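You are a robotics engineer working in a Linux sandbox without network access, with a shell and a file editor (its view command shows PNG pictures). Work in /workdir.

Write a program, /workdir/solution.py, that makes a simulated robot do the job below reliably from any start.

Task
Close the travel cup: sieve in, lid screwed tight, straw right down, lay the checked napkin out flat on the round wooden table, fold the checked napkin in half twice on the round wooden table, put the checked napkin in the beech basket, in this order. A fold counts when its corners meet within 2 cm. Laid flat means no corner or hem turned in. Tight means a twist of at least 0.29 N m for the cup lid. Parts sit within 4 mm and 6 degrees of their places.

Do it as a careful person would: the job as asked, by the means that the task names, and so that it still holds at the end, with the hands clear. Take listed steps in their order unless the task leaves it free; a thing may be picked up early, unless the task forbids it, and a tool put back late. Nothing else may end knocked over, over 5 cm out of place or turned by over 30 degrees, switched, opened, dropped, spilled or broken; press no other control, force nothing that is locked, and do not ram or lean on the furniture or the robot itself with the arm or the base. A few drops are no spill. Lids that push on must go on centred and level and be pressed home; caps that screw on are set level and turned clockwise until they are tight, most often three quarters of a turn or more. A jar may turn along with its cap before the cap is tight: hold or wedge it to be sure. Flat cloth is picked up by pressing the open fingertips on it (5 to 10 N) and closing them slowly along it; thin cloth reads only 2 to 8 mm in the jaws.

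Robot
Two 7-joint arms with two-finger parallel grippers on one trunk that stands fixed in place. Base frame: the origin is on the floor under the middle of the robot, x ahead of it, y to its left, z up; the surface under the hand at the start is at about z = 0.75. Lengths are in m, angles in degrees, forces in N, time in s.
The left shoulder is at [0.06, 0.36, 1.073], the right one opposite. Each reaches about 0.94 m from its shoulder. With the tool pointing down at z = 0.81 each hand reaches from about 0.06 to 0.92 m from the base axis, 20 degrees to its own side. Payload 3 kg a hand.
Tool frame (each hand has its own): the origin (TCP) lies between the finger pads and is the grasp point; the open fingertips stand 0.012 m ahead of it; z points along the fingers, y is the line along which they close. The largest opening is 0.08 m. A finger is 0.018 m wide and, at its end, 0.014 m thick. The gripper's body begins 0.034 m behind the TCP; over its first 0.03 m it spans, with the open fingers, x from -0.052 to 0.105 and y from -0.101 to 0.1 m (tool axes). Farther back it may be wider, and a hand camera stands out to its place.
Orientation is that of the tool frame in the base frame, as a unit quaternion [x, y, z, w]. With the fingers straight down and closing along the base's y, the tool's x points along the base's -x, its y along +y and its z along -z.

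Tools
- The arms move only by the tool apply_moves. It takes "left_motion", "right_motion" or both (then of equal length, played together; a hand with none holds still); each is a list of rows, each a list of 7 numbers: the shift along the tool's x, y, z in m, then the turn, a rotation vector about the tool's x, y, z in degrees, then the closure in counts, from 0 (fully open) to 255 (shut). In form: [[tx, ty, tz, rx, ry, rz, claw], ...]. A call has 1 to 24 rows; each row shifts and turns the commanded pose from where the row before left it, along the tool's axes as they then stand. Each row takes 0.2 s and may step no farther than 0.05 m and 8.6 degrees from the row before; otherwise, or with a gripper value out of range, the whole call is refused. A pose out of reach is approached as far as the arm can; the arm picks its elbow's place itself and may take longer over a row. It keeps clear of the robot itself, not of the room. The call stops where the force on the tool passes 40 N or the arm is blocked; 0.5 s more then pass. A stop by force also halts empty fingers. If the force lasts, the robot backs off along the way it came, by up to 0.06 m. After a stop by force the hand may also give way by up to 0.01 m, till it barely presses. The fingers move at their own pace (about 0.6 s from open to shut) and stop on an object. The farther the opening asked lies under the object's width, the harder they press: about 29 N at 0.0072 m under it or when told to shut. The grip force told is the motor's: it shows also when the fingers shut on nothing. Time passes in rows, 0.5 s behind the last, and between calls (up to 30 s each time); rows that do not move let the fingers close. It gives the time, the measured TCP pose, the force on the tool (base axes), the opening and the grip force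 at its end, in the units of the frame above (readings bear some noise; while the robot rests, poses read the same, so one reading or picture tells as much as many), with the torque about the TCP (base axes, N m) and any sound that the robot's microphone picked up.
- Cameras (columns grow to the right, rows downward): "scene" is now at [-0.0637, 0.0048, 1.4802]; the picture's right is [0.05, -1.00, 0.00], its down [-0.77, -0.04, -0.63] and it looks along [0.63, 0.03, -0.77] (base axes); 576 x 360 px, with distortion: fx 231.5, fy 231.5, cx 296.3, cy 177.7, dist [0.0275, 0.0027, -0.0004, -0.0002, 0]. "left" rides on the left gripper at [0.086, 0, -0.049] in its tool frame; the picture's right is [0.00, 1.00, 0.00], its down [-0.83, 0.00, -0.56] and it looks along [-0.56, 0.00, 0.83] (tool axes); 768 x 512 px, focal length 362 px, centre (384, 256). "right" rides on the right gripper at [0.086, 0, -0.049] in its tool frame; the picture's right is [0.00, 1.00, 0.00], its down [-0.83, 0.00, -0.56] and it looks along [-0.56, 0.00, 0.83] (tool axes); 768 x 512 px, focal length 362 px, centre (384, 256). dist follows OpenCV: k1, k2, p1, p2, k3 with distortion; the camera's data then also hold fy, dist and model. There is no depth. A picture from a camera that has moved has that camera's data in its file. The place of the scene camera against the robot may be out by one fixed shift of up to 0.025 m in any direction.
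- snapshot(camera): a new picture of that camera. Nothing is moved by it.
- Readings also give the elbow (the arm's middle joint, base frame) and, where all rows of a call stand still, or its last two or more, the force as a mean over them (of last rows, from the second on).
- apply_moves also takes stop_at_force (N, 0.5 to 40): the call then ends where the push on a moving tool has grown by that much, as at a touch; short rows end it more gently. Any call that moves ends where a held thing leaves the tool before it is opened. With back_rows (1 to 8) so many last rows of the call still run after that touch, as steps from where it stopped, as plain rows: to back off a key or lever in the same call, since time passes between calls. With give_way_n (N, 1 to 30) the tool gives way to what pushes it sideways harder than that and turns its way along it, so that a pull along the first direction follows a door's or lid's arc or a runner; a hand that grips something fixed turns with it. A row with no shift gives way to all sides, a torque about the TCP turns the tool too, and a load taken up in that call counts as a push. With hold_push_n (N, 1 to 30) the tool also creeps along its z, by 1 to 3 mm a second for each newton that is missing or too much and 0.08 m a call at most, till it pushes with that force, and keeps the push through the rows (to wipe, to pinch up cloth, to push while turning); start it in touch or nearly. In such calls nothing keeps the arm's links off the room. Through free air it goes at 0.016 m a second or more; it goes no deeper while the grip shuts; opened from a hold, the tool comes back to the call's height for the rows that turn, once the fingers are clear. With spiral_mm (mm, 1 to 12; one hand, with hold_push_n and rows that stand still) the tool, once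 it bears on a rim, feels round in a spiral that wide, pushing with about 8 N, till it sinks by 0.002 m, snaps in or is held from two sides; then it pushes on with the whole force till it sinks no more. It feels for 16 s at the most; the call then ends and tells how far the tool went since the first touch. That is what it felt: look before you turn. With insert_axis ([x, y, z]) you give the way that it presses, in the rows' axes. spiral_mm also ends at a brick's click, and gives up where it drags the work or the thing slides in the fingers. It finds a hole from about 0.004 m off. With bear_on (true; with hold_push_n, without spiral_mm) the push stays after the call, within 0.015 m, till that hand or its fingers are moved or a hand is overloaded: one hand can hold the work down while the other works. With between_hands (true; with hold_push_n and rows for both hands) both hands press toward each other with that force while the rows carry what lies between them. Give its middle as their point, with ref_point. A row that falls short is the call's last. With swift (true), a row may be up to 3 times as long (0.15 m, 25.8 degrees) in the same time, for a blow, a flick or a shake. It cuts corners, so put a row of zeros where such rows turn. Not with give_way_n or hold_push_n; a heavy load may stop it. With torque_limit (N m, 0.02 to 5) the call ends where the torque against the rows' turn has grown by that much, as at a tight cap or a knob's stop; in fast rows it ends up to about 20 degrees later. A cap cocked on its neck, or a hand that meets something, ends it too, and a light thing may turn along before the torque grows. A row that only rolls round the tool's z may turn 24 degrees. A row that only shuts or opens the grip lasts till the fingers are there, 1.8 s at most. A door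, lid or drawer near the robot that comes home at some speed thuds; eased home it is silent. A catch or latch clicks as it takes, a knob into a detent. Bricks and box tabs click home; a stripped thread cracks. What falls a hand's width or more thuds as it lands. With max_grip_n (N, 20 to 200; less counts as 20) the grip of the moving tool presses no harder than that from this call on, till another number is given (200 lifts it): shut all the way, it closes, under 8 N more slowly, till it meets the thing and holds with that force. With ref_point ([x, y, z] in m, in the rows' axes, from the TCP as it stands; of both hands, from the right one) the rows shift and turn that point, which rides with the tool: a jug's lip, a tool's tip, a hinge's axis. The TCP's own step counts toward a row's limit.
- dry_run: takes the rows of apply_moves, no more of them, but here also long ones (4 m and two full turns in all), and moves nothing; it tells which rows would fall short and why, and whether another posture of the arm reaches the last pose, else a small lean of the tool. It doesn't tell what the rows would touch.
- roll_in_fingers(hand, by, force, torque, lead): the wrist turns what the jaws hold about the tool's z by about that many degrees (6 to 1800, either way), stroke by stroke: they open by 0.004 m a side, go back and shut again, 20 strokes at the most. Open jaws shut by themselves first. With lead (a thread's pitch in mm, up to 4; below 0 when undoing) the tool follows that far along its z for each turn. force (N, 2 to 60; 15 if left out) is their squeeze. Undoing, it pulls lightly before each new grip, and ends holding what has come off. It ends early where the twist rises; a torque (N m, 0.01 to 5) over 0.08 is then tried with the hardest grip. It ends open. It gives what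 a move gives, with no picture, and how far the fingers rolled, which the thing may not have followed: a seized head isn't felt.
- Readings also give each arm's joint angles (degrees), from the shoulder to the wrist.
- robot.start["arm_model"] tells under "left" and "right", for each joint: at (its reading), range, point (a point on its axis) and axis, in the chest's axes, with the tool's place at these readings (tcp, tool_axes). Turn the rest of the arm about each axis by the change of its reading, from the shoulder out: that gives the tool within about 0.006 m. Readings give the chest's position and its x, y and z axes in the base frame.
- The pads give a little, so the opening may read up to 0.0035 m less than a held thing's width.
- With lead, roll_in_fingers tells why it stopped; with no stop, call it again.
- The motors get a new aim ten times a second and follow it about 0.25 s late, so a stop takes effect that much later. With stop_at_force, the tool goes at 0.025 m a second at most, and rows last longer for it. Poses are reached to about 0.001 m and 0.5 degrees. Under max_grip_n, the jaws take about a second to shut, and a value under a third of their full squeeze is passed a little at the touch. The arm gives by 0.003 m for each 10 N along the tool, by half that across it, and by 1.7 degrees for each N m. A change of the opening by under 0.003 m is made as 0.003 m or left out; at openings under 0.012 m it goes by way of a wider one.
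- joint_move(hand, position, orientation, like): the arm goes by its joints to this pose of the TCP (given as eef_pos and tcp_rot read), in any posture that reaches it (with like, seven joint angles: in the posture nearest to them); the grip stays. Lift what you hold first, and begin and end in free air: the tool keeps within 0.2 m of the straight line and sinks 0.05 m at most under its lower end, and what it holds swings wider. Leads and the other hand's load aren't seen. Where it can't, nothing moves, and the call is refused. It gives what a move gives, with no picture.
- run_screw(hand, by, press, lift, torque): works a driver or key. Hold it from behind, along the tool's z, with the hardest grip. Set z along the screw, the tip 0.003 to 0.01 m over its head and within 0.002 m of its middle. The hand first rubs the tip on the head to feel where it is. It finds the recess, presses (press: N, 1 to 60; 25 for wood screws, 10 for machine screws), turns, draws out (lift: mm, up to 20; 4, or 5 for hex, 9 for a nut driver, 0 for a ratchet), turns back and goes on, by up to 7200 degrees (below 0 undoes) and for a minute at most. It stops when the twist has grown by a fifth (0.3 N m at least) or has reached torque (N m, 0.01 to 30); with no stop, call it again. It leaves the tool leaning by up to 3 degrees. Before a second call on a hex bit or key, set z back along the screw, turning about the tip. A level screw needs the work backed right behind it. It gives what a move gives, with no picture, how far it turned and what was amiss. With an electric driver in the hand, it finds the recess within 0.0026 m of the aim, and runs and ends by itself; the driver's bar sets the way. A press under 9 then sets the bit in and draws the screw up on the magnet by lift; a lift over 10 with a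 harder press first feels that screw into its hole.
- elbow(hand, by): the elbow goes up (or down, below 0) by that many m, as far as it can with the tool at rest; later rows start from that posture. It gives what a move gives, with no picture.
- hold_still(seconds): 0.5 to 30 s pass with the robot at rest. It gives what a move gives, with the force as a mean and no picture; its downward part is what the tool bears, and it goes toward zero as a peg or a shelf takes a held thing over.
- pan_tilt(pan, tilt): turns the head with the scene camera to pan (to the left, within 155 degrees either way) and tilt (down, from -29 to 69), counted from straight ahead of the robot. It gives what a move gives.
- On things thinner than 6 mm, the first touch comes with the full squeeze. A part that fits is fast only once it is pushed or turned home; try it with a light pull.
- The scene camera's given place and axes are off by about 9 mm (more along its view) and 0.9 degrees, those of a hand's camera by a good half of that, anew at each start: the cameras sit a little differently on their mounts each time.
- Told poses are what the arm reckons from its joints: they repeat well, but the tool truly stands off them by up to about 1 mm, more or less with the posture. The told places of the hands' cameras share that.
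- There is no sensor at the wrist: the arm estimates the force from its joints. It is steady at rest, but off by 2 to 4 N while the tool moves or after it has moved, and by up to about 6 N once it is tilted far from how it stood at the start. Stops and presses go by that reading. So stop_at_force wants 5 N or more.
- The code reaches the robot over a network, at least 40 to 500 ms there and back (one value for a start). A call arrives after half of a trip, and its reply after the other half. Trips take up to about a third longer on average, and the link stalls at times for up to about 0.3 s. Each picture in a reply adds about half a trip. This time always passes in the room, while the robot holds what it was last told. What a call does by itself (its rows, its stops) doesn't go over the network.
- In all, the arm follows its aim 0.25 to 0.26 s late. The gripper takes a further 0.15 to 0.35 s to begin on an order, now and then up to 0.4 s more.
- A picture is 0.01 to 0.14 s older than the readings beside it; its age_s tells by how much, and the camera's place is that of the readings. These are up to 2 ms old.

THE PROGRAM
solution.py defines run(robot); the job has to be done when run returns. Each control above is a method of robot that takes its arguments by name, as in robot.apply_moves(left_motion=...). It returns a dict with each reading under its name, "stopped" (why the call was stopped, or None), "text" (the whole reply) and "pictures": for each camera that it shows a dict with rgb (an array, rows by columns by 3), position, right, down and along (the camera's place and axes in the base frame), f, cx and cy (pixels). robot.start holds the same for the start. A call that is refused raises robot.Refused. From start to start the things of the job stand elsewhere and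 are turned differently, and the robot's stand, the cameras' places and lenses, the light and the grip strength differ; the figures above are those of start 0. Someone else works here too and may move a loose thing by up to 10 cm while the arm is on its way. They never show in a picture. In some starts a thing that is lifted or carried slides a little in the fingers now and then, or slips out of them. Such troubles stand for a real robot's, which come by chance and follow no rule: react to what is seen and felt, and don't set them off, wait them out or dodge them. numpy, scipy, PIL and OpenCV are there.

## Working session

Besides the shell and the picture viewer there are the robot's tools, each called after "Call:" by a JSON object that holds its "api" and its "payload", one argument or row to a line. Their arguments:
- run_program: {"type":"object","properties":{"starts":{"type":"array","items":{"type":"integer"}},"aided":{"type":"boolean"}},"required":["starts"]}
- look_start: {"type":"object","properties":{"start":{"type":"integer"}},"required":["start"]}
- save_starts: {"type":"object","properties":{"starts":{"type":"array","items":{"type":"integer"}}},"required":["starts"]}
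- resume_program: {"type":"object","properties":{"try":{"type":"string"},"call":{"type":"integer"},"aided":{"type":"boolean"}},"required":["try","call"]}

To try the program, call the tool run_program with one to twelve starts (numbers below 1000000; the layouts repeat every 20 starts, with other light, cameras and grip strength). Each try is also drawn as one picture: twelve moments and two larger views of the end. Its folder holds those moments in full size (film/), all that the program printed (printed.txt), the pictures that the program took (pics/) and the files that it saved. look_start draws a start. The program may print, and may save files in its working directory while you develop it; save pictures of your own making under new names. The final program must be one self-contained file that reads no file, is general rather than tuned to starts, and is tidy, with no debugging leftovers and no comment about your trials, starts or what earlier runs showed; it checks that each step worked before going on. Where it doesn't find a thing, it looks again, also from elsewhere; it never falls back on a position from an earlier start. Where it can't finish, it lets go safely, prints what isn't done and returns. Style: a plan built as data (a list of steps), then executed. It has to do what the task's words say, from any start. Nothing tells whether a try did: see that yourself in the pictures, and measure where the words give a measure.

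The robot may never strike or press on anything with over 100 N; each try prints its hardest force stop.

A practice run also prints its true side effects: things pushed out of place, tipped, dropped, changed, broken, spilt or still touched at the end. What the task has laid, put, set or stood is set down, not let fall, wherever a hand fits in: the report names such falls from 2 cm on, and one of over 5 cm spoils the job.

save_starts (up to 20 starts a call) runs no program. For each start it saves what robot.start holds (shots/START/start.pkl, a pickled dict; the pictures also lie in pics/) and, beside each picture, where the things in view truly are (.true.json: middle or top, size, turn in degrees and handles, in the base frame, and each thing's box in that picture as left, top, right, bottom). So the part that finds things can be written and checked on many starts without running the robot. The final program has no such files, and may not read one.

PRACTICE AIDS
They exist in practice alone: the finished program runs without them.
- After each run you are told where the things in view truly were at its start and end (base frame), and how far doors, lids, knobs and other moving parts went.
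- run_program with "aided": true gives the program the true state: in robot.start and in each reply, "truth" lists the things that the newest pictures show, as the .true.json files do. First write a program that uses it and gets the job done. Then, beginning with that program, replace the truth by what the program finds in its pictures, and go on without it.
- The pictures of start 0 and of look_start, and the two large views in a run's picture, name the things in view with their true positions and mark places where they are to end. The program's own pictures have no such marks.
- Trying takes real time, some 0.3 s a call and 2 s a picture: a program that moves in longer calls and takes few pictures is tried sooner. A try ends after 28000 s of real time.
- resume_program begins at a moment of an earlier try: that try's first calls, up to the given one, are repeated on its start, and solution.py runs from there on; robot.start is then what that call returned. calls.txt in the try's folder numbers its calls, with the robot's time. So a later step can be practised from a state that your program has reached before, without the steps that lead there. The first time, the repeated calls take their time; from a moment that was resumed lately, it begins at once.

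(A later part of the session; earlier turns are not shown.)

```bash
cd /workdir && cat tools/base1.py tools/cloth1.py tools/cloth2.py
```

```text
import time, builtins, re
import numpy as np, cv2
from scipy import ndimage as ndi
from scipy.spatial.transform import Rotation as Rot
def log(*a):
    with open('log.txt','a') as f: builtins.print(*a,file=f)
np.set_printoptions(precision=4,suppress=True,linewidth=170)
MID={'left':100.,'right':240.}
def wrap(a,mid=0,per=360): return (a-mid+per/2)%per-per/2+mid
def u(a): return np.array([np.cos(np.radians(a)),np.sin(np.radians(a)),0])
def heading(v): return np.degrees(np.arctan2(v[1],v[0]))
def claw(w): return int(round(255*(1-w/0.08)))
Z=np.array([0,0,1.])
def frame(az,lean=(0,0)):
    """camera side toward az; fingers lean from straight down toward the horizontal vector lean (degrees)"""
    return Rot.from_rotvec([lean[1],-lean[0],0],degrees=True).as_matrix()@np.stack([u(az),u(az-90),-Z],1)
def angles(R,h):
    z=R[:,2]; n=np.hypot(z[0],z[1]); lean=z[:2]/max(n,1e-9)*np.degrees(np.arctan2(n,-z[2]))
    return wrap(heading(Rot.from_rotvec([-lean[1],lean[0],0],degrees=True).apply(R[:,0])),MID[h]),lean
class Bot:
    def __init__(s,robot):
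        s.r=robot; s.last=robot.start
        s.aim={h:np.r_[s.seen(h),robot.start[h+'_width'] if robot.start[h+'_grasp_force']<3 else 0] for h in MID}
    def pos(s,h): return np.array(s.last[h+'_eef_pos'])
    def rot(s,h): return Rot.from_quat(s.last[h+'_tcp_rot']).as_matrix()
    def width(s,h): return s.last[h+'_width']
    def seen(s,h):
        az,lean=angles(s.rot(h),h); return np.r_[s.pos(h),az,lean]
    def target(s,h,a,w):
        a=a.copy()
        if 'p' in w: a[:len(w['p'])]=w['p']
        if 'z' in w: a[2]=w['z']
        if 'd' in w: a[:3]+=w['d']
        if 'az' in w: a[3]=wrap(w['az'],MID[h])
        if 'turn' in w: a[3]+=w['turn']
        if 'lean' in w: a[4:6]=np.array(w['lean'])[:2]
        if 'w' in w: a[6]=w['w']
        return a
    def move(s,ways,step=0.04,turn=8,**kw):
        path={h:[s.aim[h]] for h in ways}
        for k in range(max(map(len,ways.values()))):
            ws={h:ways[h][k] if k<len(ways[h]) else {} for h in ways}
            to={h:s.target(h,path[h][-1],ws[h]) for h in ways}
            n=1
            for h in ways:
                d=to[h]-path[h][-1]; n=max(n,ws[h].get('n',1),np.linalg.norm(d[:3])/step,(abs(d[3])+np.linalg.norm(d[4:6]))/turn)
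            n=int(np.ceil(n-1e-6))
            for h in ways: path[h]+=list(np.linspace(path[h][-1],to[h],n+1)[1:])
        def row(a,c):
            R=frame(a[3],a[4:6])
            return [*map(float,R.T@(c[:3]-a[:3])),*map(float,Rot.from_matrix(R.T@frame(c[3],c[4:6])).as_rotvec(degrees=True)),claw(c[6])]
        for i in range(0,len(path[h])-1,24):
            part={h:path[h][i:i+25] for h in ways}
            s.last=s.r.apply_moves(**{h+'_motion':list(map(row,p,p[1:])) for h,p in part.items()},**kw)
            stop=s.last['stopped']
            for h,p in part.items():
                now=s.seen(h); aim=p[-1].copy()
                if stop:
                    k=min(int(re.search(r'row (\d+)',stop).group(1)),len(p)-1) if re.search(r'row (\d+)',stop) else len(p)-1
                    aim=p[k].copy(); d=(p[k]-p[k-1])[:3]
                    if "row's line" in stop and d@d>0: aim+=(p[k]-p[k-1])*np.r_[np.ones(6),0]*((now[:3]-aim[:3])@d)/(d@d)
                    else: aim[:6]=now
                elif 'hold_push_n' in kw: aim[:3]+=frame(aim[3],aim[4:6])[:,2]*((now[:3]-aim[:3])@frame(aim[3],aim[4:6])[:,2]+0.0003*kw['hold_push_n'])
                elif np.linalg.norm(s.last[h+'_force'])<8:
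                    if np.abs(now[:3]-aim[:3]).max()>0.0016: aim[:3]=now[:3]
                    if np.abs(now[3:]-aim[3:6]).max()>1: aim[3:6]=now[3:]
                s.aim[h]=aim
            if stop: break
        for h in ways: s.show(h,path[h][-1])
        return stop
    def go(s,h,*way,**kw): return s.move({h:way},**kw)
    def swing(s,h,w,like=None):
        a=s.target(h,s.aim[h],w)
        s.last=s.r.joint_move(hand=h,position=list(map(float,a[:3])),orientation=list(map(float,Rot.from_matrix(frame(a[3],a[4:6])).as_quat())),**({'like':like} if like else {}))
        s.aim[h][:6]=a[:6]; s.show(h,a)
    def show(s,h,to=None):
        L=s.last; a=s.seen(h); e='' if to is None else f"e={np.round((a-to[:6])[:3]*1000,1).tolist()}{np.round((a-to[:6])[3:6],1).tolist()}"
        extra=[l for l in L['text'].split('\n') if not l.startswith(('left','right','time','chest','head','truth','stopped'))]
        log(f"t={L['time']:.1f} {h[0]} {np.round(a[:3],4).tolist()} az={a[3]:.0f} {e} F={L[h+'_force']} T={L[h+'_ft_torque'][2]} w={L[h+'_width']} g={L[h+'_grasp_force']} q={[round(x) for x in L[h+'_joint angles']]} {(L['stopped'] or '').split('; the commanded')[0][:200]} {str(extra)[:400] if extra else ''}".replace(', ',','))
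SHOULDER={'left':np.array([0.06,0.36,1.073]),'right':np.array([0.06,-0.36,1.073])}
def spare_reach(h,p,R):
    d=p-0.207*R[:,2]-SHOULDER[h]; along=d@R[:,2]
    return 0.719-np.hypot(along,np.sqrt(d@d-along**2)-0.088)
def hand_boxes(w):
    y=w/2
    return np.array([[-.031,.031,-.102,.102,-.11,-.034],[-.053,0,-.019,.019,-.085,-.043],[.068,.106,-.016,.016,-.075,-.034],[0,.08,-.008,.008,-.10,-.05],
      [-.046,.046,-.02,.02,-.3,-.1],[-.036,.036,-.036,.036,-.3,-.1],[-.02,.02,-.046,.046,-.3,-.1],[-.01,.01,y,y+.015,-.01,.012],[-.01,.01,-y-.015,-y,-.01,.012],[-.012,.012,y,y+.026,-.034,-.008],[-.012,.012,-y-.026,-y,-.034,-.008]])
def clearance(points,p,R,w):
    q=((points-p)@R)[:,None,:]; B=hand_boxes(w)
    return np.linalg.norm(np.maximum(np.maximum(B[:,0::2]-q,q-B[:,1::2]),0),axis=2).min()
def post(xy,r,z0,z1):
    return np.array([[*(xy[:2]+r*u(a)[:2]),z] for a in range(0,360,20 if r>0.01 else 90) for z in np.arange(z1,z0,-0.01)])
def best_grasp(h,p,w,points,rise,like=240):
    best=None
    for tilt in (0,4,-4,8,-8,12,-12,18,-18,25,-25):
        for az in np.arange(MID[h]-135,MID[h]+136,5):
            lean=tilt*u(az)[:2]; R=frame(az,lean)
            if min(spare_reach(h,p+d*Z,R) for d in (0,rise))<0.004: continue
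            c=min(clearance(points,p+d*Z,R,w) for d in np.arange(0,0.2,0.02))
            score=min(c,0.014)-0.0008*abs(tilt)-1e-5*abs(az-like)
            if best is None or score>best[0]: best=score,c,az,lean
        if best and best[1]>0.006 and tilt<=0: break
    return best[1:]
def look(target,dist,az,lean=(0,0),row=0):
    """tool place whose camera has target at dist, row degrees above the middle of its picture"""
    R=frame(az,lean); a=np.radians(34.2-row)
    return dict(p=np.array(target)-R@(np.array([0.086,0,-0.049])+dist*np.array([-np.sin(a),0,np.cos(a)])),az=az,lean=lean)
def truth(r,name):
    for x in r.get('truth',[]):
        if x['name']==name: return x
IDS={0.5548: 0, 0.4359: 1, 0.5278: 2, 0.5493: 3, 0.6294: 4, 0.6533: 5, 0.5137: 6, 0.5022: 7, 0.591: 8, 0.509: 9, 0.5123: 10, 0.4705: 11, 0.6115: 12, 0.5555: 13, 0.5399: 14, 0.5135: 15, 0.5473: 16, 0.5563: 17, 0.5921: 18, 0.606: 19}
def project(c,P):
    D=np.asarray(P,float)-c['position']; z=D@c['along']; x=D@c['right']/z; y=D@c['down']/z
    return np.stack([c['cx']+c['f']*x,c['cy']+c['f']*y],-1)
def cloth(c,O,res=0.001):
    x0,y0=O[0]+0.3,O[1]-0.7
    X,Y=np.meshgrid(x0+res*np.arange(550),y0+res*np.arange(650),indexing='ij')
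    P=np.stack([X,Y,np.full_like(X,0.751)],-1); uv=project(c,P).astype(np.float32)-0.5
    uv[((P-c['position'])@c['along'])<0.01]=-9
    im=cv2.remap(cv2.GaussianBlur(c['rgb'].astype(np.float32),(0,0),0.8),uv[...,0],uv[...,1],cv2.INTER_LINEAR)+2
    R,G,B=im.transpose(2,0,1); t=(2*G-R-B)/(R+G+B)
    green=cv2.morphologyEx(((G>1.15*R)&(G>1.2*B)).astype(np.uint8),cv2.MORPH_OPEN,np.ones((3,3)))
    dist=cv2.distanceTransform(1-green,cv2.DIST_L2,5)
    ring=(dist>18)&(dist<40)&(R>5)
    m=(t>np.median(t[ring])+0.06)&(dist<16)
    lab,n=ndi.label(ndi.binary_fill_holes(m)); k=1+np.argmax(ndi.sum(green,lab,range(1,n+1)))
    ct=max(cv2.findContours((lab==k).astype(np.uint8),cv2.RETR_EXTERNAL,cv2.CHAIN_APPROX_NONE)[0],key=len)[:,0,::-1]*res+[x0,y0]
    s=np.r_[0,np.cumsum(np.linalg.norm(np.diff(ndi.gaussian_filter1d(ct,1.5,axis=0,mode='wrap'),axis=0),axis=1))]; ss=np.arange(0,s[-1],0.001)
    return np.stack([np.interp(ss,s,ct[:,i]) for i in (0,1)],1)
def corners(ct):
    a=np.roll(ct,15,0)-ct; b=np.roll(ct,-15,0)-ct
    sg=np.sign(np.sum(ct[:,0]*np.roll(ct[:,1],-1)-ct[:,1]*np.roll(ct[:,0],-1)))
    ang=np.degrees(np.arctan2(sg*(b[:,0]*a[:,1]-b[:,1]*a[:,0]),(a*b).sum(1)))%360
    out=[]
    for i in np.nonzero((ang==ndi.minimum_filter1d(ang,31,mode='wrap'))&(ang<145))[0]:
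        L=[]
        for sgn in(-1,1):
            p=ct[(i+sgn*np.arange(4,30))%len(ct)]; m=p.mean(0); U,S,Vt=np.linalg.svd(p-m,full_matrices=False)
            L.append((m,Vt[0]*np.sign(Vt[0]@(m-ct[i])),S[1]/np.sqrt(len(p))))
        k=np.linalg.lstsq(np.stack([L[0][1],-L[1][1]],1),L[1][0]-L[0][0],rcond=None)[0]; tip=L[0][0]+k[0]*L[0][1]
        d=L[0][1]+L[1][1]
        out.append(dict(tip=tip,az=np.degrees(np.arctan2(d[1],d[0])),angle=np.degrees(np.arccos(L[0][1]@L[1][1])),gap=np.linalg.norm(ct-tip,axis=1).min(),res=max(L[0][2],L[1][2])))
    return out

def reaching(h,p,az,lean=(0,0),spare=0.008):
    out=(p-SHOULDER[h])[:2]; out/=np.linalg.norm(out)
    ts=np.arange(0,66,1.); sp=np.array([spare_reach(h,p,frame(az,lean+t*out)) for t in ts])
    t=ts[np.argmax(sp>=spare)] if sp.max()>=spare else ts[np.argmax(sp)]
    return dict(p=p,az=az,lean=lean+t*out)
LR=('left','right'); SG={'left':1,'right':-1}
def xy(p,z): return np.r_[p[:2],z]
def mm(v): return str(np.round(np.array(v)*1000).astype(int).tolist()).replace(' ','')
def say(*a): builtins.print(*a,end='; '); log('SAY',*a)
class Cl(Bot):
    S=0.013; E=0.006; W=0.042
    def __init__(s,robot):
        super().__init__(robot); x=truth(robot.start,'round wooden table') or truth(robot.snapshot(camera='scene'),'round wooden table')
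        s.O=np.array(x['top'])-[0.833,-0.381,0.75]
        s.view=look(s.at(0.56,-0.37,0.75),0.36,180,24*u(180)[:2],8)
    def at(s,*p): return s.O+np.array(p)
    def nap(s,cam='scene'):
        r=s.r.snapshot(camera=cam); x=truth(r,'checked napkin')
        if x is None: return s.nap()
        T=np.array(x['own_corners']); log('NAP',cam,mm(T-s.O),x['lies_open'],x['top_z'],mm(np.array(x['corners'])-s.O)); s.x=x; s.pic=r['pictures'][cam]; return T
    def again(s,view=None):
        s.go('right',dict(z=max(0.92,s.aim['right'][2]),w=0.08),view or s.view); return s.nap('right')
    def land(s,h,p,az,w,lean=(0,0),F=9,z=0.766):
        s.go(h,dict(p=xy(p,0.83),az=az,lean=lean,w=w),dict(z=z+0.02),dict(z=z,n=2))
        s.go(h,dict(n=4),hold_push_n=F)
    def pinch(s,h,p,az,w=W,lean=(0,0),F=9,z=0.766,shift=None):
        s.land(h,p,az,w,lean,F,z); z0=s.pos(h)[2]
        for k in range(3):
            if shift is None: st=s.go(h,dict(w=0),dict(n=2),hold_push_n=F,max_grip_n=20)
            else:
                w=s.width(h); st=s.go(h,dict(w=0.013,d=max(w-0.013,0)/2*shift,n=1+int((w-0.013)/0.0045)),dict(w=0,d=0.004*shift),dict(n=2),hold_push_n=F,max_grip_n=20)
            if not st: break
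            say('stop',s.width(h))
        s.go(h,dict(z=z0+0.014,lean=(0,0)),dict(n=2),max_grip_n=200)
        if s.last[h+'_grasp_force']<10: say('weak',s.width(h),s.last[h+'_grasp_force'])
        return s.width(h)>0.0008
    def corner(s,h,c,phi,side):
        ok=s.pinch(h,c-side*s.S*u(phi+90)+(s.E+s.W/2)*u(phi),phi+90*side); s.r.snapshot(camera=h); return ok
    def first(s,T,a,mode):
        h='left'; phi=a[3]+45; d=u(phi); c=T[3]-s.S*u(phi+90); az=phi+90
        if mode[0]=='plough':
            tilt,top=mode[1:]; s.land(h,c+(s.E+0.006)*d,az,0.012,tilt*d[:2],8)
            s.go(h,dict(w=top,d=(top-0.012)/2*d,n=int((top-0.012)/0.005)),dict(n=1),dict(w=s.W,d=-(top-s.W)/2*d,n=int((top-s.W)/0.005)),dict(n=1),hold_push_n=8); s.r.snapshot(camera=h)
            s.go(h,dict(lean=0.3*d),dict(n=3),hold_push_n=9); s.shut(h)
        if mode[0]=='scoop': s.pinch(h,c+(mode[1]+mode[2]/2)*d,az,mode[2],mode[3]*d[:2],12,shift=d)
        if mode[0]=='pin':
            s.land(h,T[3]+0.02*u(a[3]),100,0,25*u(-70)[:2],8); s.go(h,dict(n=2),hold_push_n=8,bear_on=True)
            s.land('right',T[3]+mode[1]*u(-48),250,0.03,F=7,z=0.78); s.go('right',dict(n=3),hold_push_n=7); s.go('right',dict(d=mode[2]*u(-70)),step=0.012,hold_push_n=7)
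            s.move({'right':[dict(z=0.83),dict(d=[0,-0.05,0.08])],'left':[dict(z=0.83),dict(p=s.at(0.40,0.05,1.0),az=90,lean=(0,0))]})
            T,a=s.seen_corners(); s.move({'left':[dict(p=s.at(0.42,-0.2,0.98),az=70)],'right':[dict(p=s.at(0.55,-0.55,1.03))]})
            s.corner(h,T[3],a[3]+45,1)
        D=s.nap(h)[3]-s.pos(h); say(mode,mm(D),s.width(h))
        return s.width(h)>0.0008 and D[2]>-0.02 and np.linalg.norm(D[:2])<0.03
    def shut(s,h,F=9):
        for k in range(3):
            if not s.go(h,dict(w=0),dict(n=2),hold_push_n=F,max_grip_n=20): break
            say('stop',s.width(h))
        s.go(h,dict(z=0.778,lean=(0,0)),dict(n=2),max_grip_n=200)
    def slide(s,h,p,d,az,w=0,turn=0,F=8):
        s.land(h,p,az,w,F=F); s.go(h,dict(d=xy(d,0),turn=turn,n=2),dict(n=1),step=0.012,turn=4,hold_push_n=F); s.go(h,dict(z=0.82))
    def pair(s,c,z,phi,half):
        return {h:reaching(h,xy(c+SG[h]*half*u(phi+90),z),phi+90*SG[h]) for h in LR}
    def fly(s,keys,step=0.025,**kw):
        K=np.array([np.r_[c[:2],z,phi,half] for c,z,phi,half in keys]); pts=[K[0]]
        for a,c in zip(K,K[1:]): pts+=list(np.linspace(a,c,2+int((np.linalg.norm((c-a)[:3])+abs(c[3]-a[3])*0.003)/step))[1:])
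        ps=[s.pair(np.r_[k[:2],0],k[2],k[3],k[4]) for k in pts]
        stop=s.move({h:[p[h] for p in ps] for h in LR},step=step*1.5,**kw)
        if kw: return stop
        if stop: say(stop[:80]); raise StopIteration
        for h in LR:
            d=np.linalg.norm(s.pos(h)-ps[-1][h]['p'])
            if d>0.005: say('short',h[0],round(d,3))
    def held(s):
        d=s.pos('left')-s.pos('right'); return (s.pos('left')+s.pos('right'))/2,heading(d)-90,np.linalg.norm(d)/2
    def wait(s,n=3): s.move({h:[dict(n=n)] for h in LR})
    def clear(s):
        s.move({h:[dict(d=0.05*Z),dict(d=0.09*Z+([-0.04,0.03,0] if h=='left' else [0,-0.05,0]))] for h in LR})
        s.move({'left':[dict(p=s.at(0.36,0.03,1.0),lean=(0,0),az=90,w=0.08)],'right':[dict(z=1.0,w=0.08),s.view]})
    def seen_corners(s,view=None):
        T=s.again(view); cs=corners(cloth(s.pic,s.O)); a=[min(cs,key=lambda k:np.linalg.norm(k['tip']-p[:2]))['az'] for p in T]; say('seen',mm((T-s.O)[2:,:2]),round(a[2]),round(a[3])); return T,a
    def flatten(s,modes,slide=0.125):
        at=s.at; S=s.S; W=s.W
        s.move({'left':[dict(p=at(0.40,0.05,1.0),az=90)],'right':[dict(p=at(0.46,-0.35,0.95),az=195)]})
        D=at(0.457,-0.339,0.75); d=slide
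        while spare_reach('left',xy(D+d*u(105)+0.027*u(-30)+S*u(-120),0.76),frame(60))<0.012: d+=0.005
        s.slide('right',D+0.028*u(-70),d*u(105),200,0.012)
        for k in range(3):
            T,a=s.seen_corners()
            s.move({'left':[dict(p=at(0.42,-0.2,0.98),az=70)],'right':[dict(p=at(0.55,-0.55,1.03))]})
            if s.first(T,a,modes[k]): break
            say('miss l'); s.go('left',dict(z=0.77),dict(w=0.04),dict(n=1),dict(z=0.9),dict(p=at(0.40,0.05,1.0),az=90,w=0.08))
        else: raise StopIteration
        for k in range(3):
            T,a=s.seen_corners(look(at(0.50,-0.50,0.75),0.30,230,20*u(230)[:2],8))
            s.go('right',dict(p=at(0.47,-0.52,0.90),az=290,lean=(0,0)))
            if s.corner('right',T[2],a[2]-45,-1): break
            say('miss r')
        else: raise StopIteration
        g=0.165-S; Y=-0.365; L=0.33-s.E-W; c0,phi0,g0=s.held()
        s.fly([(c0,0.80,phi0,min(g0,g-0.012)),(at(0.47,Y,0),0.92,0,g-0.012),(at(0.48,Y,0),1.12,0,g-0.012)],0.03)
        st=s.fly([(at(0.48,Y,0),1.12,0,g+0.008)],stop_at_force=5); g=s.held()[2]-0.003; say('half',round(g,4),bool(st))
        X=0.745
        while spare_reach('left',at(X,Y+g,1.05),frame(90,reaching('left',at(X,Y+g,1.05),90)['lean']))<0.003: X-=0.005
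        s.fly([(at(0.48,Y,0),1.12,0,g),(at(X,Y,0),1.08,0,g)],0.03); s.wait()
        s.fly([(at(X,Y,0),1.08,0,g),(at(X-0.003,Y,0),1.04,0,g),(at(X-0.135,Y,0),0.935,0,g),(at(X-0.235,Y,0),0.84,0,g),(at(X-L+0.005,Y,0),0.795,0,g),(at(X-L-0.003,Y,0),0.78,0,g)])
        s.move({h:[dict(z=0.7655),dict(w=W+0.004,d=-W/2*u(0),n=6),dict(n=1),dict(z=0.80)] for h in LR},step=0.01); s.clear()
        T=s.nap('right'); say('FLAT',s.x['lies_open'],mm((T-s.O)[:,:2]))
        if s.x['lies_open']<0.85: raise StopIteration
        short=0.40-(T[3]-s.O)[0]
        if short>0.008:
            s.slide('right',(T[0]+T[1])/2-0.02*u(0),(short+0.005)*u(0),180,0.08); T=s.again(); say('PULLED',s.x['lies_open'],mm((T-s.O)[:,:2]))
        return T
    def pinches(s,P,phi,w,F,z=0.767,roll=0):
        s.move({h:[dict(p=xy(P[h],0.83),az=phi+90*SG[h],lean=-roll*(h=='left')*u(phi+90),w=w),dict(z=z+0.02),dict(z=z,n=2)] for h in P})
        s.move({h:[dict(n=4)] for h in P},hold_push_n=F)
        for k in range(3):
            if not s.move({h:[dict(w=0),dict(n=2)] for h in P},hold_push_n=F,max_grip_n=20): break
            say('stop')
        s.move({h:[dict(z=0.778),dict(n=3)] for h in P},max_grip_n=200)
        say('held',[(s.width(h),s.last[h+'_grasp_force']) for h in P])
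        return min(map(s.width,P))>0.0008
    def tent(s,w,c,phi,slack=0.001):
        """lift the held midline, lay down so that the hands end at c, moving against u(phi)"""
        c0,phi0,g=s.held(); g-=slack; top=0.762+0.165-w/2; d=u(phi); run=top-0.755
        s.fly([(c0,0.78,phi0,g),(c0,0.86,phi0,g),(c0,top+0.03,phi0,g),(c+run*d,top+0.03,phi,g)],0.02); s.wait(); s.nap('left'); s.nap('right')
        s.fly([(c+run*d,top+0.03,phi,g),(c+run*d,top+0.01,phi,g),(c+(run-0.035)*d,top-0.02,phi,g),(c+0.025*d,0.80,phi,g),(c,0.775,phi,g)],0.015)
        s.move({h:[dict(z=0.770),dict(w=0.03,d=-0.013*d,n=3),dict(d=-0.02*d+0.003*Z,n=2),dict(z=0.80)] for h in LR},step=0.01); s.clear()
import os
def counter(tag):
    for k in range(100):
        try: os.mkdir(f'/workdir/tmp/cnt{tag}_{k}'); return k
        except FileExistsError: pass
def spread(T): return mm(max(np.linalg.norm(a-c) for a in T for c in T))
```

```bash
cd /workdir && cat tools/cloth3.py tmp/e19.py tmp/r19.py; echo ------; cat tmp/e18.py
```

```text
import json
def room(h,p,R): return min(spare_reach(h,p,R),np.linalg.norm(p-0.207*R[:,2]-SHOULDER[h])-0.322)
def reaching(h,p,az,d=None,spare=0.008):
    if d is None: d=(p-SHOULDER[h])[:2]/np.linalg.norm((p-SHOULDER[h])[:2])
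    ts=np.array(sorted(range(-35,66),key=abs),float); sp=np.array([room(h,p,frame(az,t*d[:2])) for t in ts])
    t=ts[np.argmax(sp>=spare)] if sp.max()>=spare else ts[np.argmax(sp)]
    return dict(p=p,az=az,lean=t*d[:2])
class C3(Cl):
    hinge=False
    def nap(s,cam='scene',tag=''):
        r=s.r.snapshot(camera=cam); x=truth(r,'checked napkin')
        with open('snaps.jsonl','a') as f: f.write(json.dumps(dict(cam=cam,tag=tag,truth=r['truth'],t=s.last['time'],pos=list(map(float,r['pictures'][cam]['position'])),**{k:s.last[k] for k in s.last if k.endswith(('eef_pos','tcp_rot','width'))}),default=lambda a:np.array(a).tolist())+'\n')
        if tag=='cal': return
        if x is None: return s.nap()
        T=np.array(x['own_corners']); log('NAP',tag,cam,mm(T-s.O),x['lies_open'],x['top_z']); s.x=x; s.pic=r['pictures'][cam]; return T
    def again(s,view=None,tag=''):
        s.go('right',dict(z=max(0.90,s.aim['right'][2]),w=0.08),view or s.view,dict(n=1)); return s.nap('right',tag)
    def scan(s):
        at=s.at
        s.go('left',dict(p=at(0.45,0.25,1.1)))
        for tgt,dist,az,t in(((0.62,-0.2,0.8),0.30,120,0),((0.62,-0.12,0.8),0.30,190,-15),((0.56,-0.25,0.78),0.33,200,20),((0.62,-0.12,0.8),0.30,270,0),((0.62,-0.2,0.8),0.31,345,-10),((0.62,-0.5,0.78),0.31,300,0)):
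            s.go('right',look(at(*tgt),dist,az,t*u(az)[:2],15),dict(n=2)); s.nap('right','cal')
        s.go('right',dict(p=at(0.5,-0.5,1.05),az=200,lean=(0,0)))
        for tgt,dist,az,t in(((0.62,-0.12,0.8),0.31,160,10),((0.60,-0.16,0.8),0.31,90,-15),((0.60,-0.06,0.8),0.31,20,0)):
            s.go('left',look(at(*tgt),dist,az,t*u(az)[:2],15),dict(n=2)); s.nap('left','cal')
    def land(s,h,p,az,w,lean=(0,0),F=9,z=0.766):
        s.go(h,dict(p=xy(p,0.83),az=az,lean=lean,w=w),dict(z=z+0.02),dict(z=z,n=2))
        s.go(h,dict(n=4),hold_push_n=min(F,9))
    def scoop(s,h,edge,d,az,w=0.04,e=-0.003,F=12,z=0.766): 
        ok=s.pinch(h,edge+(e+w/2)*d,az,w,2*d[:2],F,z,shift=d); s.nap(h,'scooped'); return ok
    def pair(s,c,z,phi,half):
        return {h:reaching(h,xy(c+SG[h]*half*u(phi+90),z),phi+90*SG[h],u(phi) if s.hinge else None) for h in LR}
    def fly(s,keys,step=0.025,**kw):
        K=np.array([np.r_[c[:2],z,phi,half] for c,z,phi,half in keys]); pts=[K[0]]
        for a,c in zip(K,K[1:]): pts+=list(np.linspace(a,c,2+int((np.linalg.norm((c-a)[:3])+abs(c[3]-a[3])*0.003)/step))[1:])
        ps=[s.pair(np.r_[k[:2],0],k[2],k[3],k[4]) for k in pts]
        for n in range(3):
            stop=s.move({h:[p[h] for p in ps] for h in LR},step=step*1.5,**kw)
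            if kw: return stop
            if stop: say(stop[:80]); raise StopIteration
            miss=[np.linalg.norm(s.pos(h)-ps[-1][h]['p']) for h in LR]
            if max(miss)<0.005: return
            say('short',mm(miss)); log(s.last['text'])
            k=min(np.argmin([np.linalg.norm(p['right']['p']-s.pos('right')) for p in ps])+1,len(ps)-1); ps=ps[k:]
            try: log('DRY',s.r.dry_run(**{h+'_motion':[[*map(float,s.rot(h).T@(ps[0][h]['p']-s.pos(h))),0,0,0,255]] for h in LR})['text'])
            except Exception as e: log('DRY',e)
            for p in ps: p['left']['lean']=p['left']['lean']-5*u(K[-1][3]+90)[:2]
    def flatten(s,release):
        at=s.at; S=s.S
        s.move({'left':[dict(p=at(0.40,0.05,1.0),az=90,lean=(0,0))],'right':[dict(p=at(0.46,-0.35,0.95),az=195,lean=(0,0))]})
        D=at(0.457,-0.339,0.75); d=0.11
        while spare_reach('left',xy(D+d*u(105)+0.027*u(-30)+S*u(-120),0.76),frame(60))<0.012: d+=0.005
        s.slide('right',D+0.028*u(-70),d*u(105),200,0.012)
        for k in range(3):
            T,a=s.seen_corners(); phi=a[3]+45
            s.move({'left':[dict(p=at(0.42,-0.2,0.98),az=70)],'right':[dict(p=at(0.55,-0.55,1.03))]})
            if s.scoop('left',T[3]-S*u(phi+90),u(phi),phi+90): break
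            say('miss l'); s.go('left',dict(w=0.04),dict(n=1),dict(z=0.9),dict(p=at(0.40,0.05,1.0),az=90,w=0.08))
        else: raise StopIteration
        for k in range(3):
            T,a=s.seen_corners(look(at(0.50,-0.50,0.75),0.30,230,20*u(230)[:2],8)); phi=a[2]-45
            s.go('right',dict(p=at(0.48,-0.52,0.90),az=290,lean=(0,0)))
            if s.scoop('right',T[2]+S*u(phi+90),u(phi),phi-90): break
            say('miss r')
        else: raise StopIteration
        g=0.165-S; Y=-0.362; L=0.33-0.037; c0,phi0,g0=s.held()
        s.fly([(c0,0.80,phi0,min(g0,g-0.012)),(at(0.48,Y,0),0.92,0,g-0.012),(at(0.49,Y,0),1.12,0,g-0.012)],0.03)
        st=s.fly([(at(0.49,Y,0),1.12,0,g+0.002)],stop_at_force=5); g=s.held()[2]-0.002; say('half',round(g,4),bool(st),[(s.width(h),s.last[h+'_grasp_force']) for h in LR]); s.nap('scene','hang')
        X=0.755
        while spare_reach('left',at(X,Y+g,1.06),frame(90,reaching('left',at(X,Y+g,1.06),90)['lean']))<0.003: X-=0.005
        s.fly([(at(0.49,Y,0),1.12,0,g),(at(X,Y,0),1.085,0,g)],0.03); s.wait(); end=X-L-0.02
        s.fly([(at(X,Y,0),1.085,0,g),(at(X-0.003,Y,0),1.05,0,g),(at(X-0.135,Y,0),0.945,0,g),(at(X-0.24,Y,0),0.845,0,g),(at(end+0.015,Y,0),0.80,0,g),(at(end,Y,0),release,0,g)])
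        s.move({h:[dict(w=0.06,d=-0.025*u(0),n=5),dict(n=1),dict(z=0.81)] for h in LR},step=0.01); s.clear()
        T=s.nap('right','draped'); say('FLAT',s.x['lies_open'],mm((T-s.O)[:,:2]))
        if s.x['lies_open']<0.8: raise StopIteration
        far=(T[0]+T[1])/2; to=at(0.735,Y,0)
        s.slide('right',far-0.03*u(0),np.r_[max(to[0]-far[0],0.02),to[1]-far[1],0],180,0.08,-wrap(heading(T[0]-T[1])-90)); T=s.again(tag='flat'); say('PULLED',s.x['lies_open'],mm((T-s.O)[:,:2]))
        return T
    def pinches(s,P,phi,w,F,z=0.767,lift=0.778):
        s.move({h:[dict(p=xy(P[h],0.83),az=phi+90*SG[h],lean=(0,0),w=w),dict(z=z+0.02),dict(z=z,n=2)] for h in P})
        s.move({h:[dict(n=4)] for h in P},hold_push_n=8)
        if F>10: s.move({h:[dict(n=3)] for h in P},hold_push_n=F)
        for k in range(3):
            if not s.move({h:[dict(w=0),dict(n=2)] for h in P},hold_push_n=F,max_grip_n=20): break
            say('stop')
        s.move({h:[dict(z=lift),dict(n=3)] for h in P},max_grip_n=200)
        say('held',[(s.width(h),s.last[h+'_grasp_force']) for h in P])
        return min(map(s.width,P))>0.0008
    def tent(s,w,touch,end,slack=0.0005):
        s.hinge=True; c0,phi0,g=s.held(); g-=slack; top=0.762+0.165-w/2; d=u(0)
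        s.fly([(c0,s.pos('right')[2],phi0,g),(c0,0.86,phi0,g),(c0,top+0.025,phi0,g),(touch,top+0.025,0,g)],0.02); s.wait(); T=s.nap('left','tent'); s.nap('right','tent'); say('hang',mm(T-s.held()[0]))
        s.fly([(touch,top+0.025,0,g),(touch,top,0,g),(touch-(top-0.795)*d,0.795,0,g),(end+0.01*d,0.78,0,g),(end,0.772,0,g)],0.015)
        way=[s.pair(end-k*d,z,0,g) for k,z in ((0.013,0.771),(0.013+w/3,0.774))]
        s.move({h:[dict(way[0][h],w=0.03,n=3),dict(way[1][h],n=2),dict(z=0.80)] for h in LR},step=0.012); s.hinge=False; s.clear()
def edge(ct,a,b,out,lo=0.15,hi=0.85,band=0.03):
    d=(b-a)[:2]; L=np.linalg.norm(d); d=d/L; n=out[:2]; t=(ct-a[:2])@d; k=(t>lo*L)&(t<hi*L)&(np.abs((ct-a[:2])@n)<band)
    k1,k0=np.polyfit(t[k],(ct[k]-a[:2])@n,1); return a+k0*out,b+(k0+k1*L)*out
class C4(C3):
    def scoops(s,P,d,w=0.04,e=-0.003,F=12,z=0.767):
        phi=heading(d); R={h:reaching(h,xy(P[h]+(e+w/2)*d,z),phi+90*SG[h],u(phi-90),0.004) for h in P}
        s.move({h:[dict(R[h],p=xy(R[h]['p'],0.83),lean=R[h]['lean']+2*d[:2],w=w),dict(z=z+0.02),dict(z=z,n=2)] for h in P})
        s.move({h:[dict(n=4)] for h in P},hold_push_n=9)
        for k in range(4):
            w=max(map(s.width,P))
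            if not s.move({h:[dict(w=min(0.013,s.width(h)) if s.width(h)>0.013 else 0,d=max(s.width(h)-0.013,0)/2*d,n=1+int(max(w-0.013,0)/0.0045)),dict(w=0,d=0.004*d*(s.width(h)>0.005)),dict(n=2)] for h in P},hold_push_n=F,max_grip_n=20): break
            say('stop')
        s.move({h:[dict(z=0.778,lean=R[h]['lean']),dict(n=2)] for h in P},max_grip_n=200)
        say('held',[(s.width(h),s.last[h+'_grasp_force']) for h in P])
        return min(map(s.width,P))>0.0008
def carry(b,th,H,drag,arc,zr,over,push,w=0.04):
    at=b.at; O=b.O; d=u(th); n=u(th+90)
    def err(T,pairs): return mm([(T[i]-T[j])[:2] for i,j in pairs])
    T=b.nap('right','fold1'); phi=heading(T[0]+T[3]-T[1]-T[2])-90; c=T.mean(0)-0.0825*u(phi); goal=at(*H,0)+0.165*d-0.0825*n
    b.land('right',c,180+phi,0.08); turn=th-90-phi
    b.go('right',dict(turn=0.75*turn),dict(turn=0.25*turn,p=goal[:2]),dict(n=1),step=0.012,turn=4,hold_push_n=9); b.go('right',dict(z=0.82))
    T=b.again(tag='before2'); ct=cloth(b.pic,O); near=(T[1]+T[2])/2; far=(T[0]+T[3])/2
    Mn,Mf=edge(ct,near+0.163*n,far+0.163*n,n); d=(Mf-Mn+far-near)*[1,1,0]; d/=np.linalg.norm(d); th=heading(d); n=u(th+90)
    Mn=edge(ct,near,Mn,-d)[1]; hem=T[1] if (T[1]-T[2])@d<0 else T[2]; ins=min((T[1]-near)@n,(T[2]-near)@n)
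    P={'left':Mn-0.016*n,'right':near+((hem-near)@d)*d+(0.012-ins)*n}; say('TURNED',round(th,1),err(T,((3,0),(2,1))),mm(Mn-O),mm(P['left']-P['right']))
    b.move({'left':[dict(p=at(0.40,-0.2,0.92),az=90+th)],'right':[dict(p=xy(P['right']-0.04*n,0.90),az=270+th,lean=(0,0))]})
    b.move({h:[dict(p=xy(P[h],0.87))] for h in LR})
    if not b.scoops(P,d,w): raise StopIteration
    b.nap('left','scooped2'); b.nap('right','scooped2'); c0,ph,g=b.held(); g-=0.0005
    b.fly([(c0,0.778,ph,g),(c0-drag*d,0.778,ph,g)],0.015); c0=c0-drag*d; T2=b.nap('right','dragged'); far2=(T2[0]+T2[3])/2; say('drag',mm(far2+drag*d-far))
    flap=w-0.003; goal=far2-(flap-over)*d+((c0-near+drag*d)@n)*n; L=(goal-c0)@d; say('L',round(L,3))
    keys=[(c0+(goal-c0)*(1-np.cos(a))/2,0.778+(zr-0.778)*a/np.pi+arc*np.sin(a),ph,g) for a in np.linspace(0,np.pi,11)]
    b.fly(keys[:6],0.02); b.nap('left','arc'); b.fly(keys[5:],0.015); b.wait(2); T3=b.nap('left','over'); b.nap('right','over'); say('bottom',mm((T3[0]+T3[3])/2-far2),'lean',np.round(b.aim['left'][4:6]).tolist())
    b.move({h:[dict(w=0.07,d=push*d,n=6),dict(n=2),dict(d=0.04*Z,n=3)] for h in LR},step=0.012); b.clear()
    T=b.nap('right','fold2'); say('FOLD2',spread(T),mm([[(p-T.mean(0))@d,(p-T.mean(0))@n] for p in T]),b.x['top_z'])
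    return T,d
def transfer(b,T,d,w=0.05,e=-0.004,zr=0.785,to=45):
    at=b.at; O=b.O; K=at(0.651,-0.656,0); d=u(heading(d)+135); phi=heading(d); tip=T.mean(0)+min((T-T.mean(0))@d)*d
    b.go('left',look(at(0.52,-0.40,0.87),0.40,115,35*u(-65)[:2],8))
    b.go('right',dict(p=xy(tip,0.90),az=phi+90,lean=(0,0)))
    ok=b.scoop('right',tip,d,phi+90,w,e,12,0.768); say('four',b.width('right'),b.last['right_grasp_force'])
    if not ok: return
    hang=0.233-w-e; top=0.767+hang; far=0.125; near=-0.116+w+e-0.015
    b.go('right',dict(p=xy(b.pos('right')+0.5*hang*d,top+0.05)),dict(n=3),step=0.02); T=b.nap('left','carry'); say('hang',spread(T),mm(T-b.pos('right'))); d=u(to)
    def R(t,z): return reaching('right',xy(K+t*d,z),90+to)
    b.go('right',R(far,top+0.055),dict(n=4),R(far,top),R(near+0.025,0.805),R(near,zr),step=0.015,turn=5); b.nap('right','down')
    b.go('right',dict(w=0.05,d=-0.02*d+0.012*Z,n=5),dict(n=2),dict(z=0.85))
    T=b.again(look(at(0.65,-0.656,0.75),0.3,180,24*u(180)[:2],8),'basket'); say('BASKET',spread(T),mm((T-T.mean(0))[:,:2]),mm(T.mean(0)-O),b.x['top_z'])
def run(robot):
    try:
        robot.start['truth']=robot.snapshot(camera='scene')['truth']
        if 'left_eef_pos' not in robot.start: raise ValueError(list(robot.start))
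        b=C4(robot); b.view=look(b.at(0.52,-0.36,0.75),0.36,180,20*u(180)[:2],8)
        T,d=carry(b,15,(0.375,-0.29),0.10,0.09,0.790,0.0,0.025)
        transfer(b,T,d)
    except StopIteration: say('gave up')
    except Exception as e:
        import traceback; log(traceback.format_exc()); say('CRASH',repr(e)[:80])
------
# release height; fold-2 force, left inset, right inset, one after the other; transfer
V={0:(.785,20,3,7,0,'M'),2:(.775,20,3,7,0,'E'),1:(.785,20,3,7,0,'E'),5:(.785,20,3,7,0,'M'),3:(.785,12,3,7,0,'M'),6:(.775,12,3,4,0,'E'),9:(.795,12,8,7,0,'M'),
   8:(.795,12,3,7,1,'E'),4:(.785,20,3,7,1,'M'),10:(.785,20,3,7,0,'M'),14:(.775,20,9,7,0,'M'),15:(.785,20,9,4,0,'E')}
def run(robot):
    b=C3(robot); at=b.at; O=b.O; S=b.S; sid=IDS[robot.start['left_eef_pos'][0]]
    release,F2,inl,inr,seq,how=V[sid]; inl/=1000; inr/=1000
    def err(T,pairs): return mm([(T[i]-T[j])[:2] for i,j in pairs])
    try:
        b.scan()
        T=b.flatten(release); half=(np.linalg.norm(T[0]-T[1]))/2
        b.view=look(at(0.50,-0.36,0.75),0.36,180,20*u(180)[:2],8) if sid!=10 else b.view
        mid=(T[0]+T[1])/2-0.165*u(0); d=0.485+O[0]-mid[0]
        b.slide('right',mid-0.03*u(0)*(sid!=10),np.r_[d,-0.362+O[1]-mid[1],0],180,0.08,-wrap(heading(T[0]-T[1])-90)); T=b.again(tag='before1'); say('PRE',mm((T-O)))
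        phi=heading(T[0]-T[1])-90; w=0.045; k=0.164; end=0.385 if sid!=10 else 0.41
        b.move({'left':[dict(p=at(0.45,-0.2,0.98),az=90)],'right':[dict(p=at(0.48,-0.52,0.92),az=270,lean=(0,0))]})
        un=lambda v: v*[1,1,0]/np.linalg.norm(v[:2])
        P={'left':T[0]+k*un(T[3]-T[0])-0.011*u(phi+90),'right':T[1]+k*un(T[2]-T[1])+0.011*u(phi+90)}; phi=heading(P['left']-P['right'])-90
        if not b.pinches(P,phi,w,9): return
        b.tent(w,at(0.565 if sid!=10 else 0.58,-0.362,0),at(end,-0.362,0))
        T=b.nap('right','fold1'); say('FOLD1',err(T,((3,0),(2,1))),b.x['top_z'])
        phi=heading(T[0]+T[3]-T[1]-T[2])-90; c=T.mean(0)-0.0825*u(phi)
        b.slide('right',c,at(0.487,-0.29,0)-c,180+phi,0.08,90-phi,F=9)
        for n in range(2):
            T=b.again(tag='before2'); ct=cloth(b.pic,O); far=(T[1]+T[2])/2
            a=ct[(np.abs(ct[:,0]-far[0]+0.11)<0.08)&(ct[:,1]<far[1]-0.12)]; k1,k0=np.polyfit(a[:,0],a[:,1],1); phi=np.degrees(np.arctan(k1))
            m=far-0.165*u(phi); m=m+u(phi+90)*(min(((T[0]+T[1])/2-m)@u(phi+90),((T[2]+T[3])/2-m)@u(phi+90))-inl)
            P={'left':m,'right':m-u(phi+90)*(m[1]-(k0+k1*m[0])-inr)}; say('TURNED',round(phi,1),err(T,((3,0),(2,1))),mm(P['left']-P['right']))
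            b.move({'left':[dict(p=at(0.45,-0.15,0.95),az=90)],'right':[dict(p=at(0.49,-0.40,0.92),az=270,lean=(0,0))]})
            b.move({h:[dict(p=xy(P[h],0.88))] for h in LR})
            if seq and n==0: ok=b.pinches({'right':P['right']},phi,0.08,12,lift=0.772) and b.pinches({'left':P['left']},phi,0.08,F2,z=0.772,lift=0.772)
            else: ok=b.pinches(P,phi,0.08,F2+5*n)
            b.move({h:[dict(z=0.81)] for h in LR},step=0.015); T2=b.nap('left','two'); b.nap('right','two'); dx=(T2-T)[:,0]; say('two',mm(dx))
            if ok and abs(dx[0]-dx[1]-dx[3]+dx[2])<0.02: break
            b.move({h:[dict(z=0.775),dict(w=0.08,n=4),dict(z=0.82)] for h in LR},step=0.015); b.clear(); T=b.nap('right','undone')
            b.slide('right',(T[1]+T[2])/2-[0.02,0.08,0],0.05*u(0),270,0.012); b.slide('right',(T[1]+T[2])/2-[0.12,0.08,0],-0.04*u(0),270,0.08)
        else: return
        y=b.held()[0][1]-O[1]
        b.tent(0.08,at(0.555 if sid!=10 else 0.575,y,0),at(end+0.005,y,0))
        T=b.nap('right','fold2'); say('FOLD2',spread(T),mm((T-T.mean(0))[:,:2]),b.x['top_z'])
        c=T.mean(0)-[0.08,0.08,0]; b.slide('right',c,at(0.54,-0.34,0)-c,270,0.08,F=9)
        T=b.again(tag='packet'); say('SLID',spread(T),mm((T-T.mean(0))[:,:2]))
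        ct=cloth(b.pic,O); K=at(0.651,-0.656,0)
        if how=='M': M=ct[np.argmin(ct@u(45)[:2])]; phi=heading(T.mean(0)[:2]-M); hang=0.233-0.046; to=45; far=0.125; near=-0.116+0.046-0.02
        else: 
            a=ct[(np.abs(ct[:,1]-T.mean(0)[1]+0.082)<0.05)&(ct[:,0]<T.mean(0)[0]-0.1)]; k1,k0=np.polyfit(a[:,1],a[:,0],1); y=T.mean(0)[1]-0.082; M=np.r_[k0+k1*y,y]; phi=-np.degrees(np.arctan(k1)); hang=0.165-0.046; to=0; far=0.09; near=-0.0825+0.046-0.012
        d=u(phi)
        b.go('left',look(at(0.50,-0.33,0.85),0.36,115,35*u(-65)[:2],8))
        b.go('right',dict(p=xy(M,0.92),az=phi+270,lean=(0,0)))
        ok=b.scoop('right',xy(M,0),d,phi+270,0.05,-0.004,12,0.768); say('four',b.width('right'),b.last['right_grasp_force'])
        if not ok: return
        top=0.767+hang
        b.go('right',dict(p=xy(b.pos('right')+0.4*hang*d,top+0.05)),dict(n=3),step=0.02); T=b.nap('left','carry'); say('hang',mm(T-b.pos('right'))); d=u(to)
        def R(t,z): return reaching('right',xy(K+t*d,z),270+to)
        b.go('right',R(far,top+0.055),dict(n=4),R(far,top),R(near+0.025,0.80),R(near,0.780),step=0.015); b.nap('right','down')
        b.go('right',dict(z=0.776),dict(w=0.03,d=-0.012*d,n=3),dict(z=0.80,d=-0.008*d,n=3),dict(z=0.85))
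        T=b.again(look(at(0.65,-0.656,0.75),0.3,180,24*u(180)[:2],8),'basket'); say('BASKET',how,spread(T),mm((T-T.mean(0))[:,:2]),mm(T.mean(0)-O),b.x['top_z'])
    except StopIteration: say('gave up')
    except Exception as e:
        import traceback; log(traceback.format_exc()); say('CRASH',repr(e)[:80])
```

Call:
{"api": "resume_program", "payload": {
  "try": "021_start9",
  "call": 76,
  "aided": true
}}

```text
start 9: the program ran to its end; ended at 196 s after 17 calls; force stops 2, the hardest at 40 N; side effects: picnic napkin is still touched; picture: runs/022_start9/film.png
truly, at the start (base frame, m): travel cup middle [0.661, -0.091, 0.814], turned -90.0 degrees; pip sieve middle [0.758, -0.093, 0.773], turned -90.0 degrees; drinking straw middle [0.761, -0.006, 0.849], turned -90.0 degrees; cup lid middle [0.661, -0.004, 0.774], turned -90.0 degrees; checked napkin middle [0.598, -0.329, 0.767], its own corners [[0.7, -0.27, 0.752], [0.692, -0.36, 0.751], [0.613, -0.484, 0.751], [0.507, -0.289, 0.752]], 32% lying open; round wooden table top [0.883, -0.331, 0.75], turned -90.0 degrees; beech basket inside top [0.701, -0.606, 0.755], turned -90.0 degrees
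truly, at the end (base frame, m): travel cup middle [0.661, -0.091, 0.814], turned -90.0 degrees; pip sieve middle [0.758, -0.093, 0.773], turned -90.0 degrees; drinking straw middle [0.761, -0.006, 0.849], turned -90.0 degrees; cup lid middle [0.661, -0.004, 0.774], turned -90.0 degrees; checked napkin middle [0.527, -0.306, 0.753], its own corners [[0.716, -0.261, 0.751], [0.443, -0.446, 0.751], [0.42, -0.457, 0.751], [0.699, -0.279, 0.751]], 48% lying open; round wooden table top [0.883, -0.331, 0.75], turned -90.0 degrees; beech basket middle [0.701, -0.606, 0.77], turned -90.0 degrees; cup tray middle [0.706, -0.051, 0.772], turned -90.0 degrees
TURNED 32.1 [[-19,-16],[-22,-16]] [375,-304,754] [15,177,0]; stop; stop; held [(0.0015, 36.5), (0.0, 28.8)]; gave up;
```

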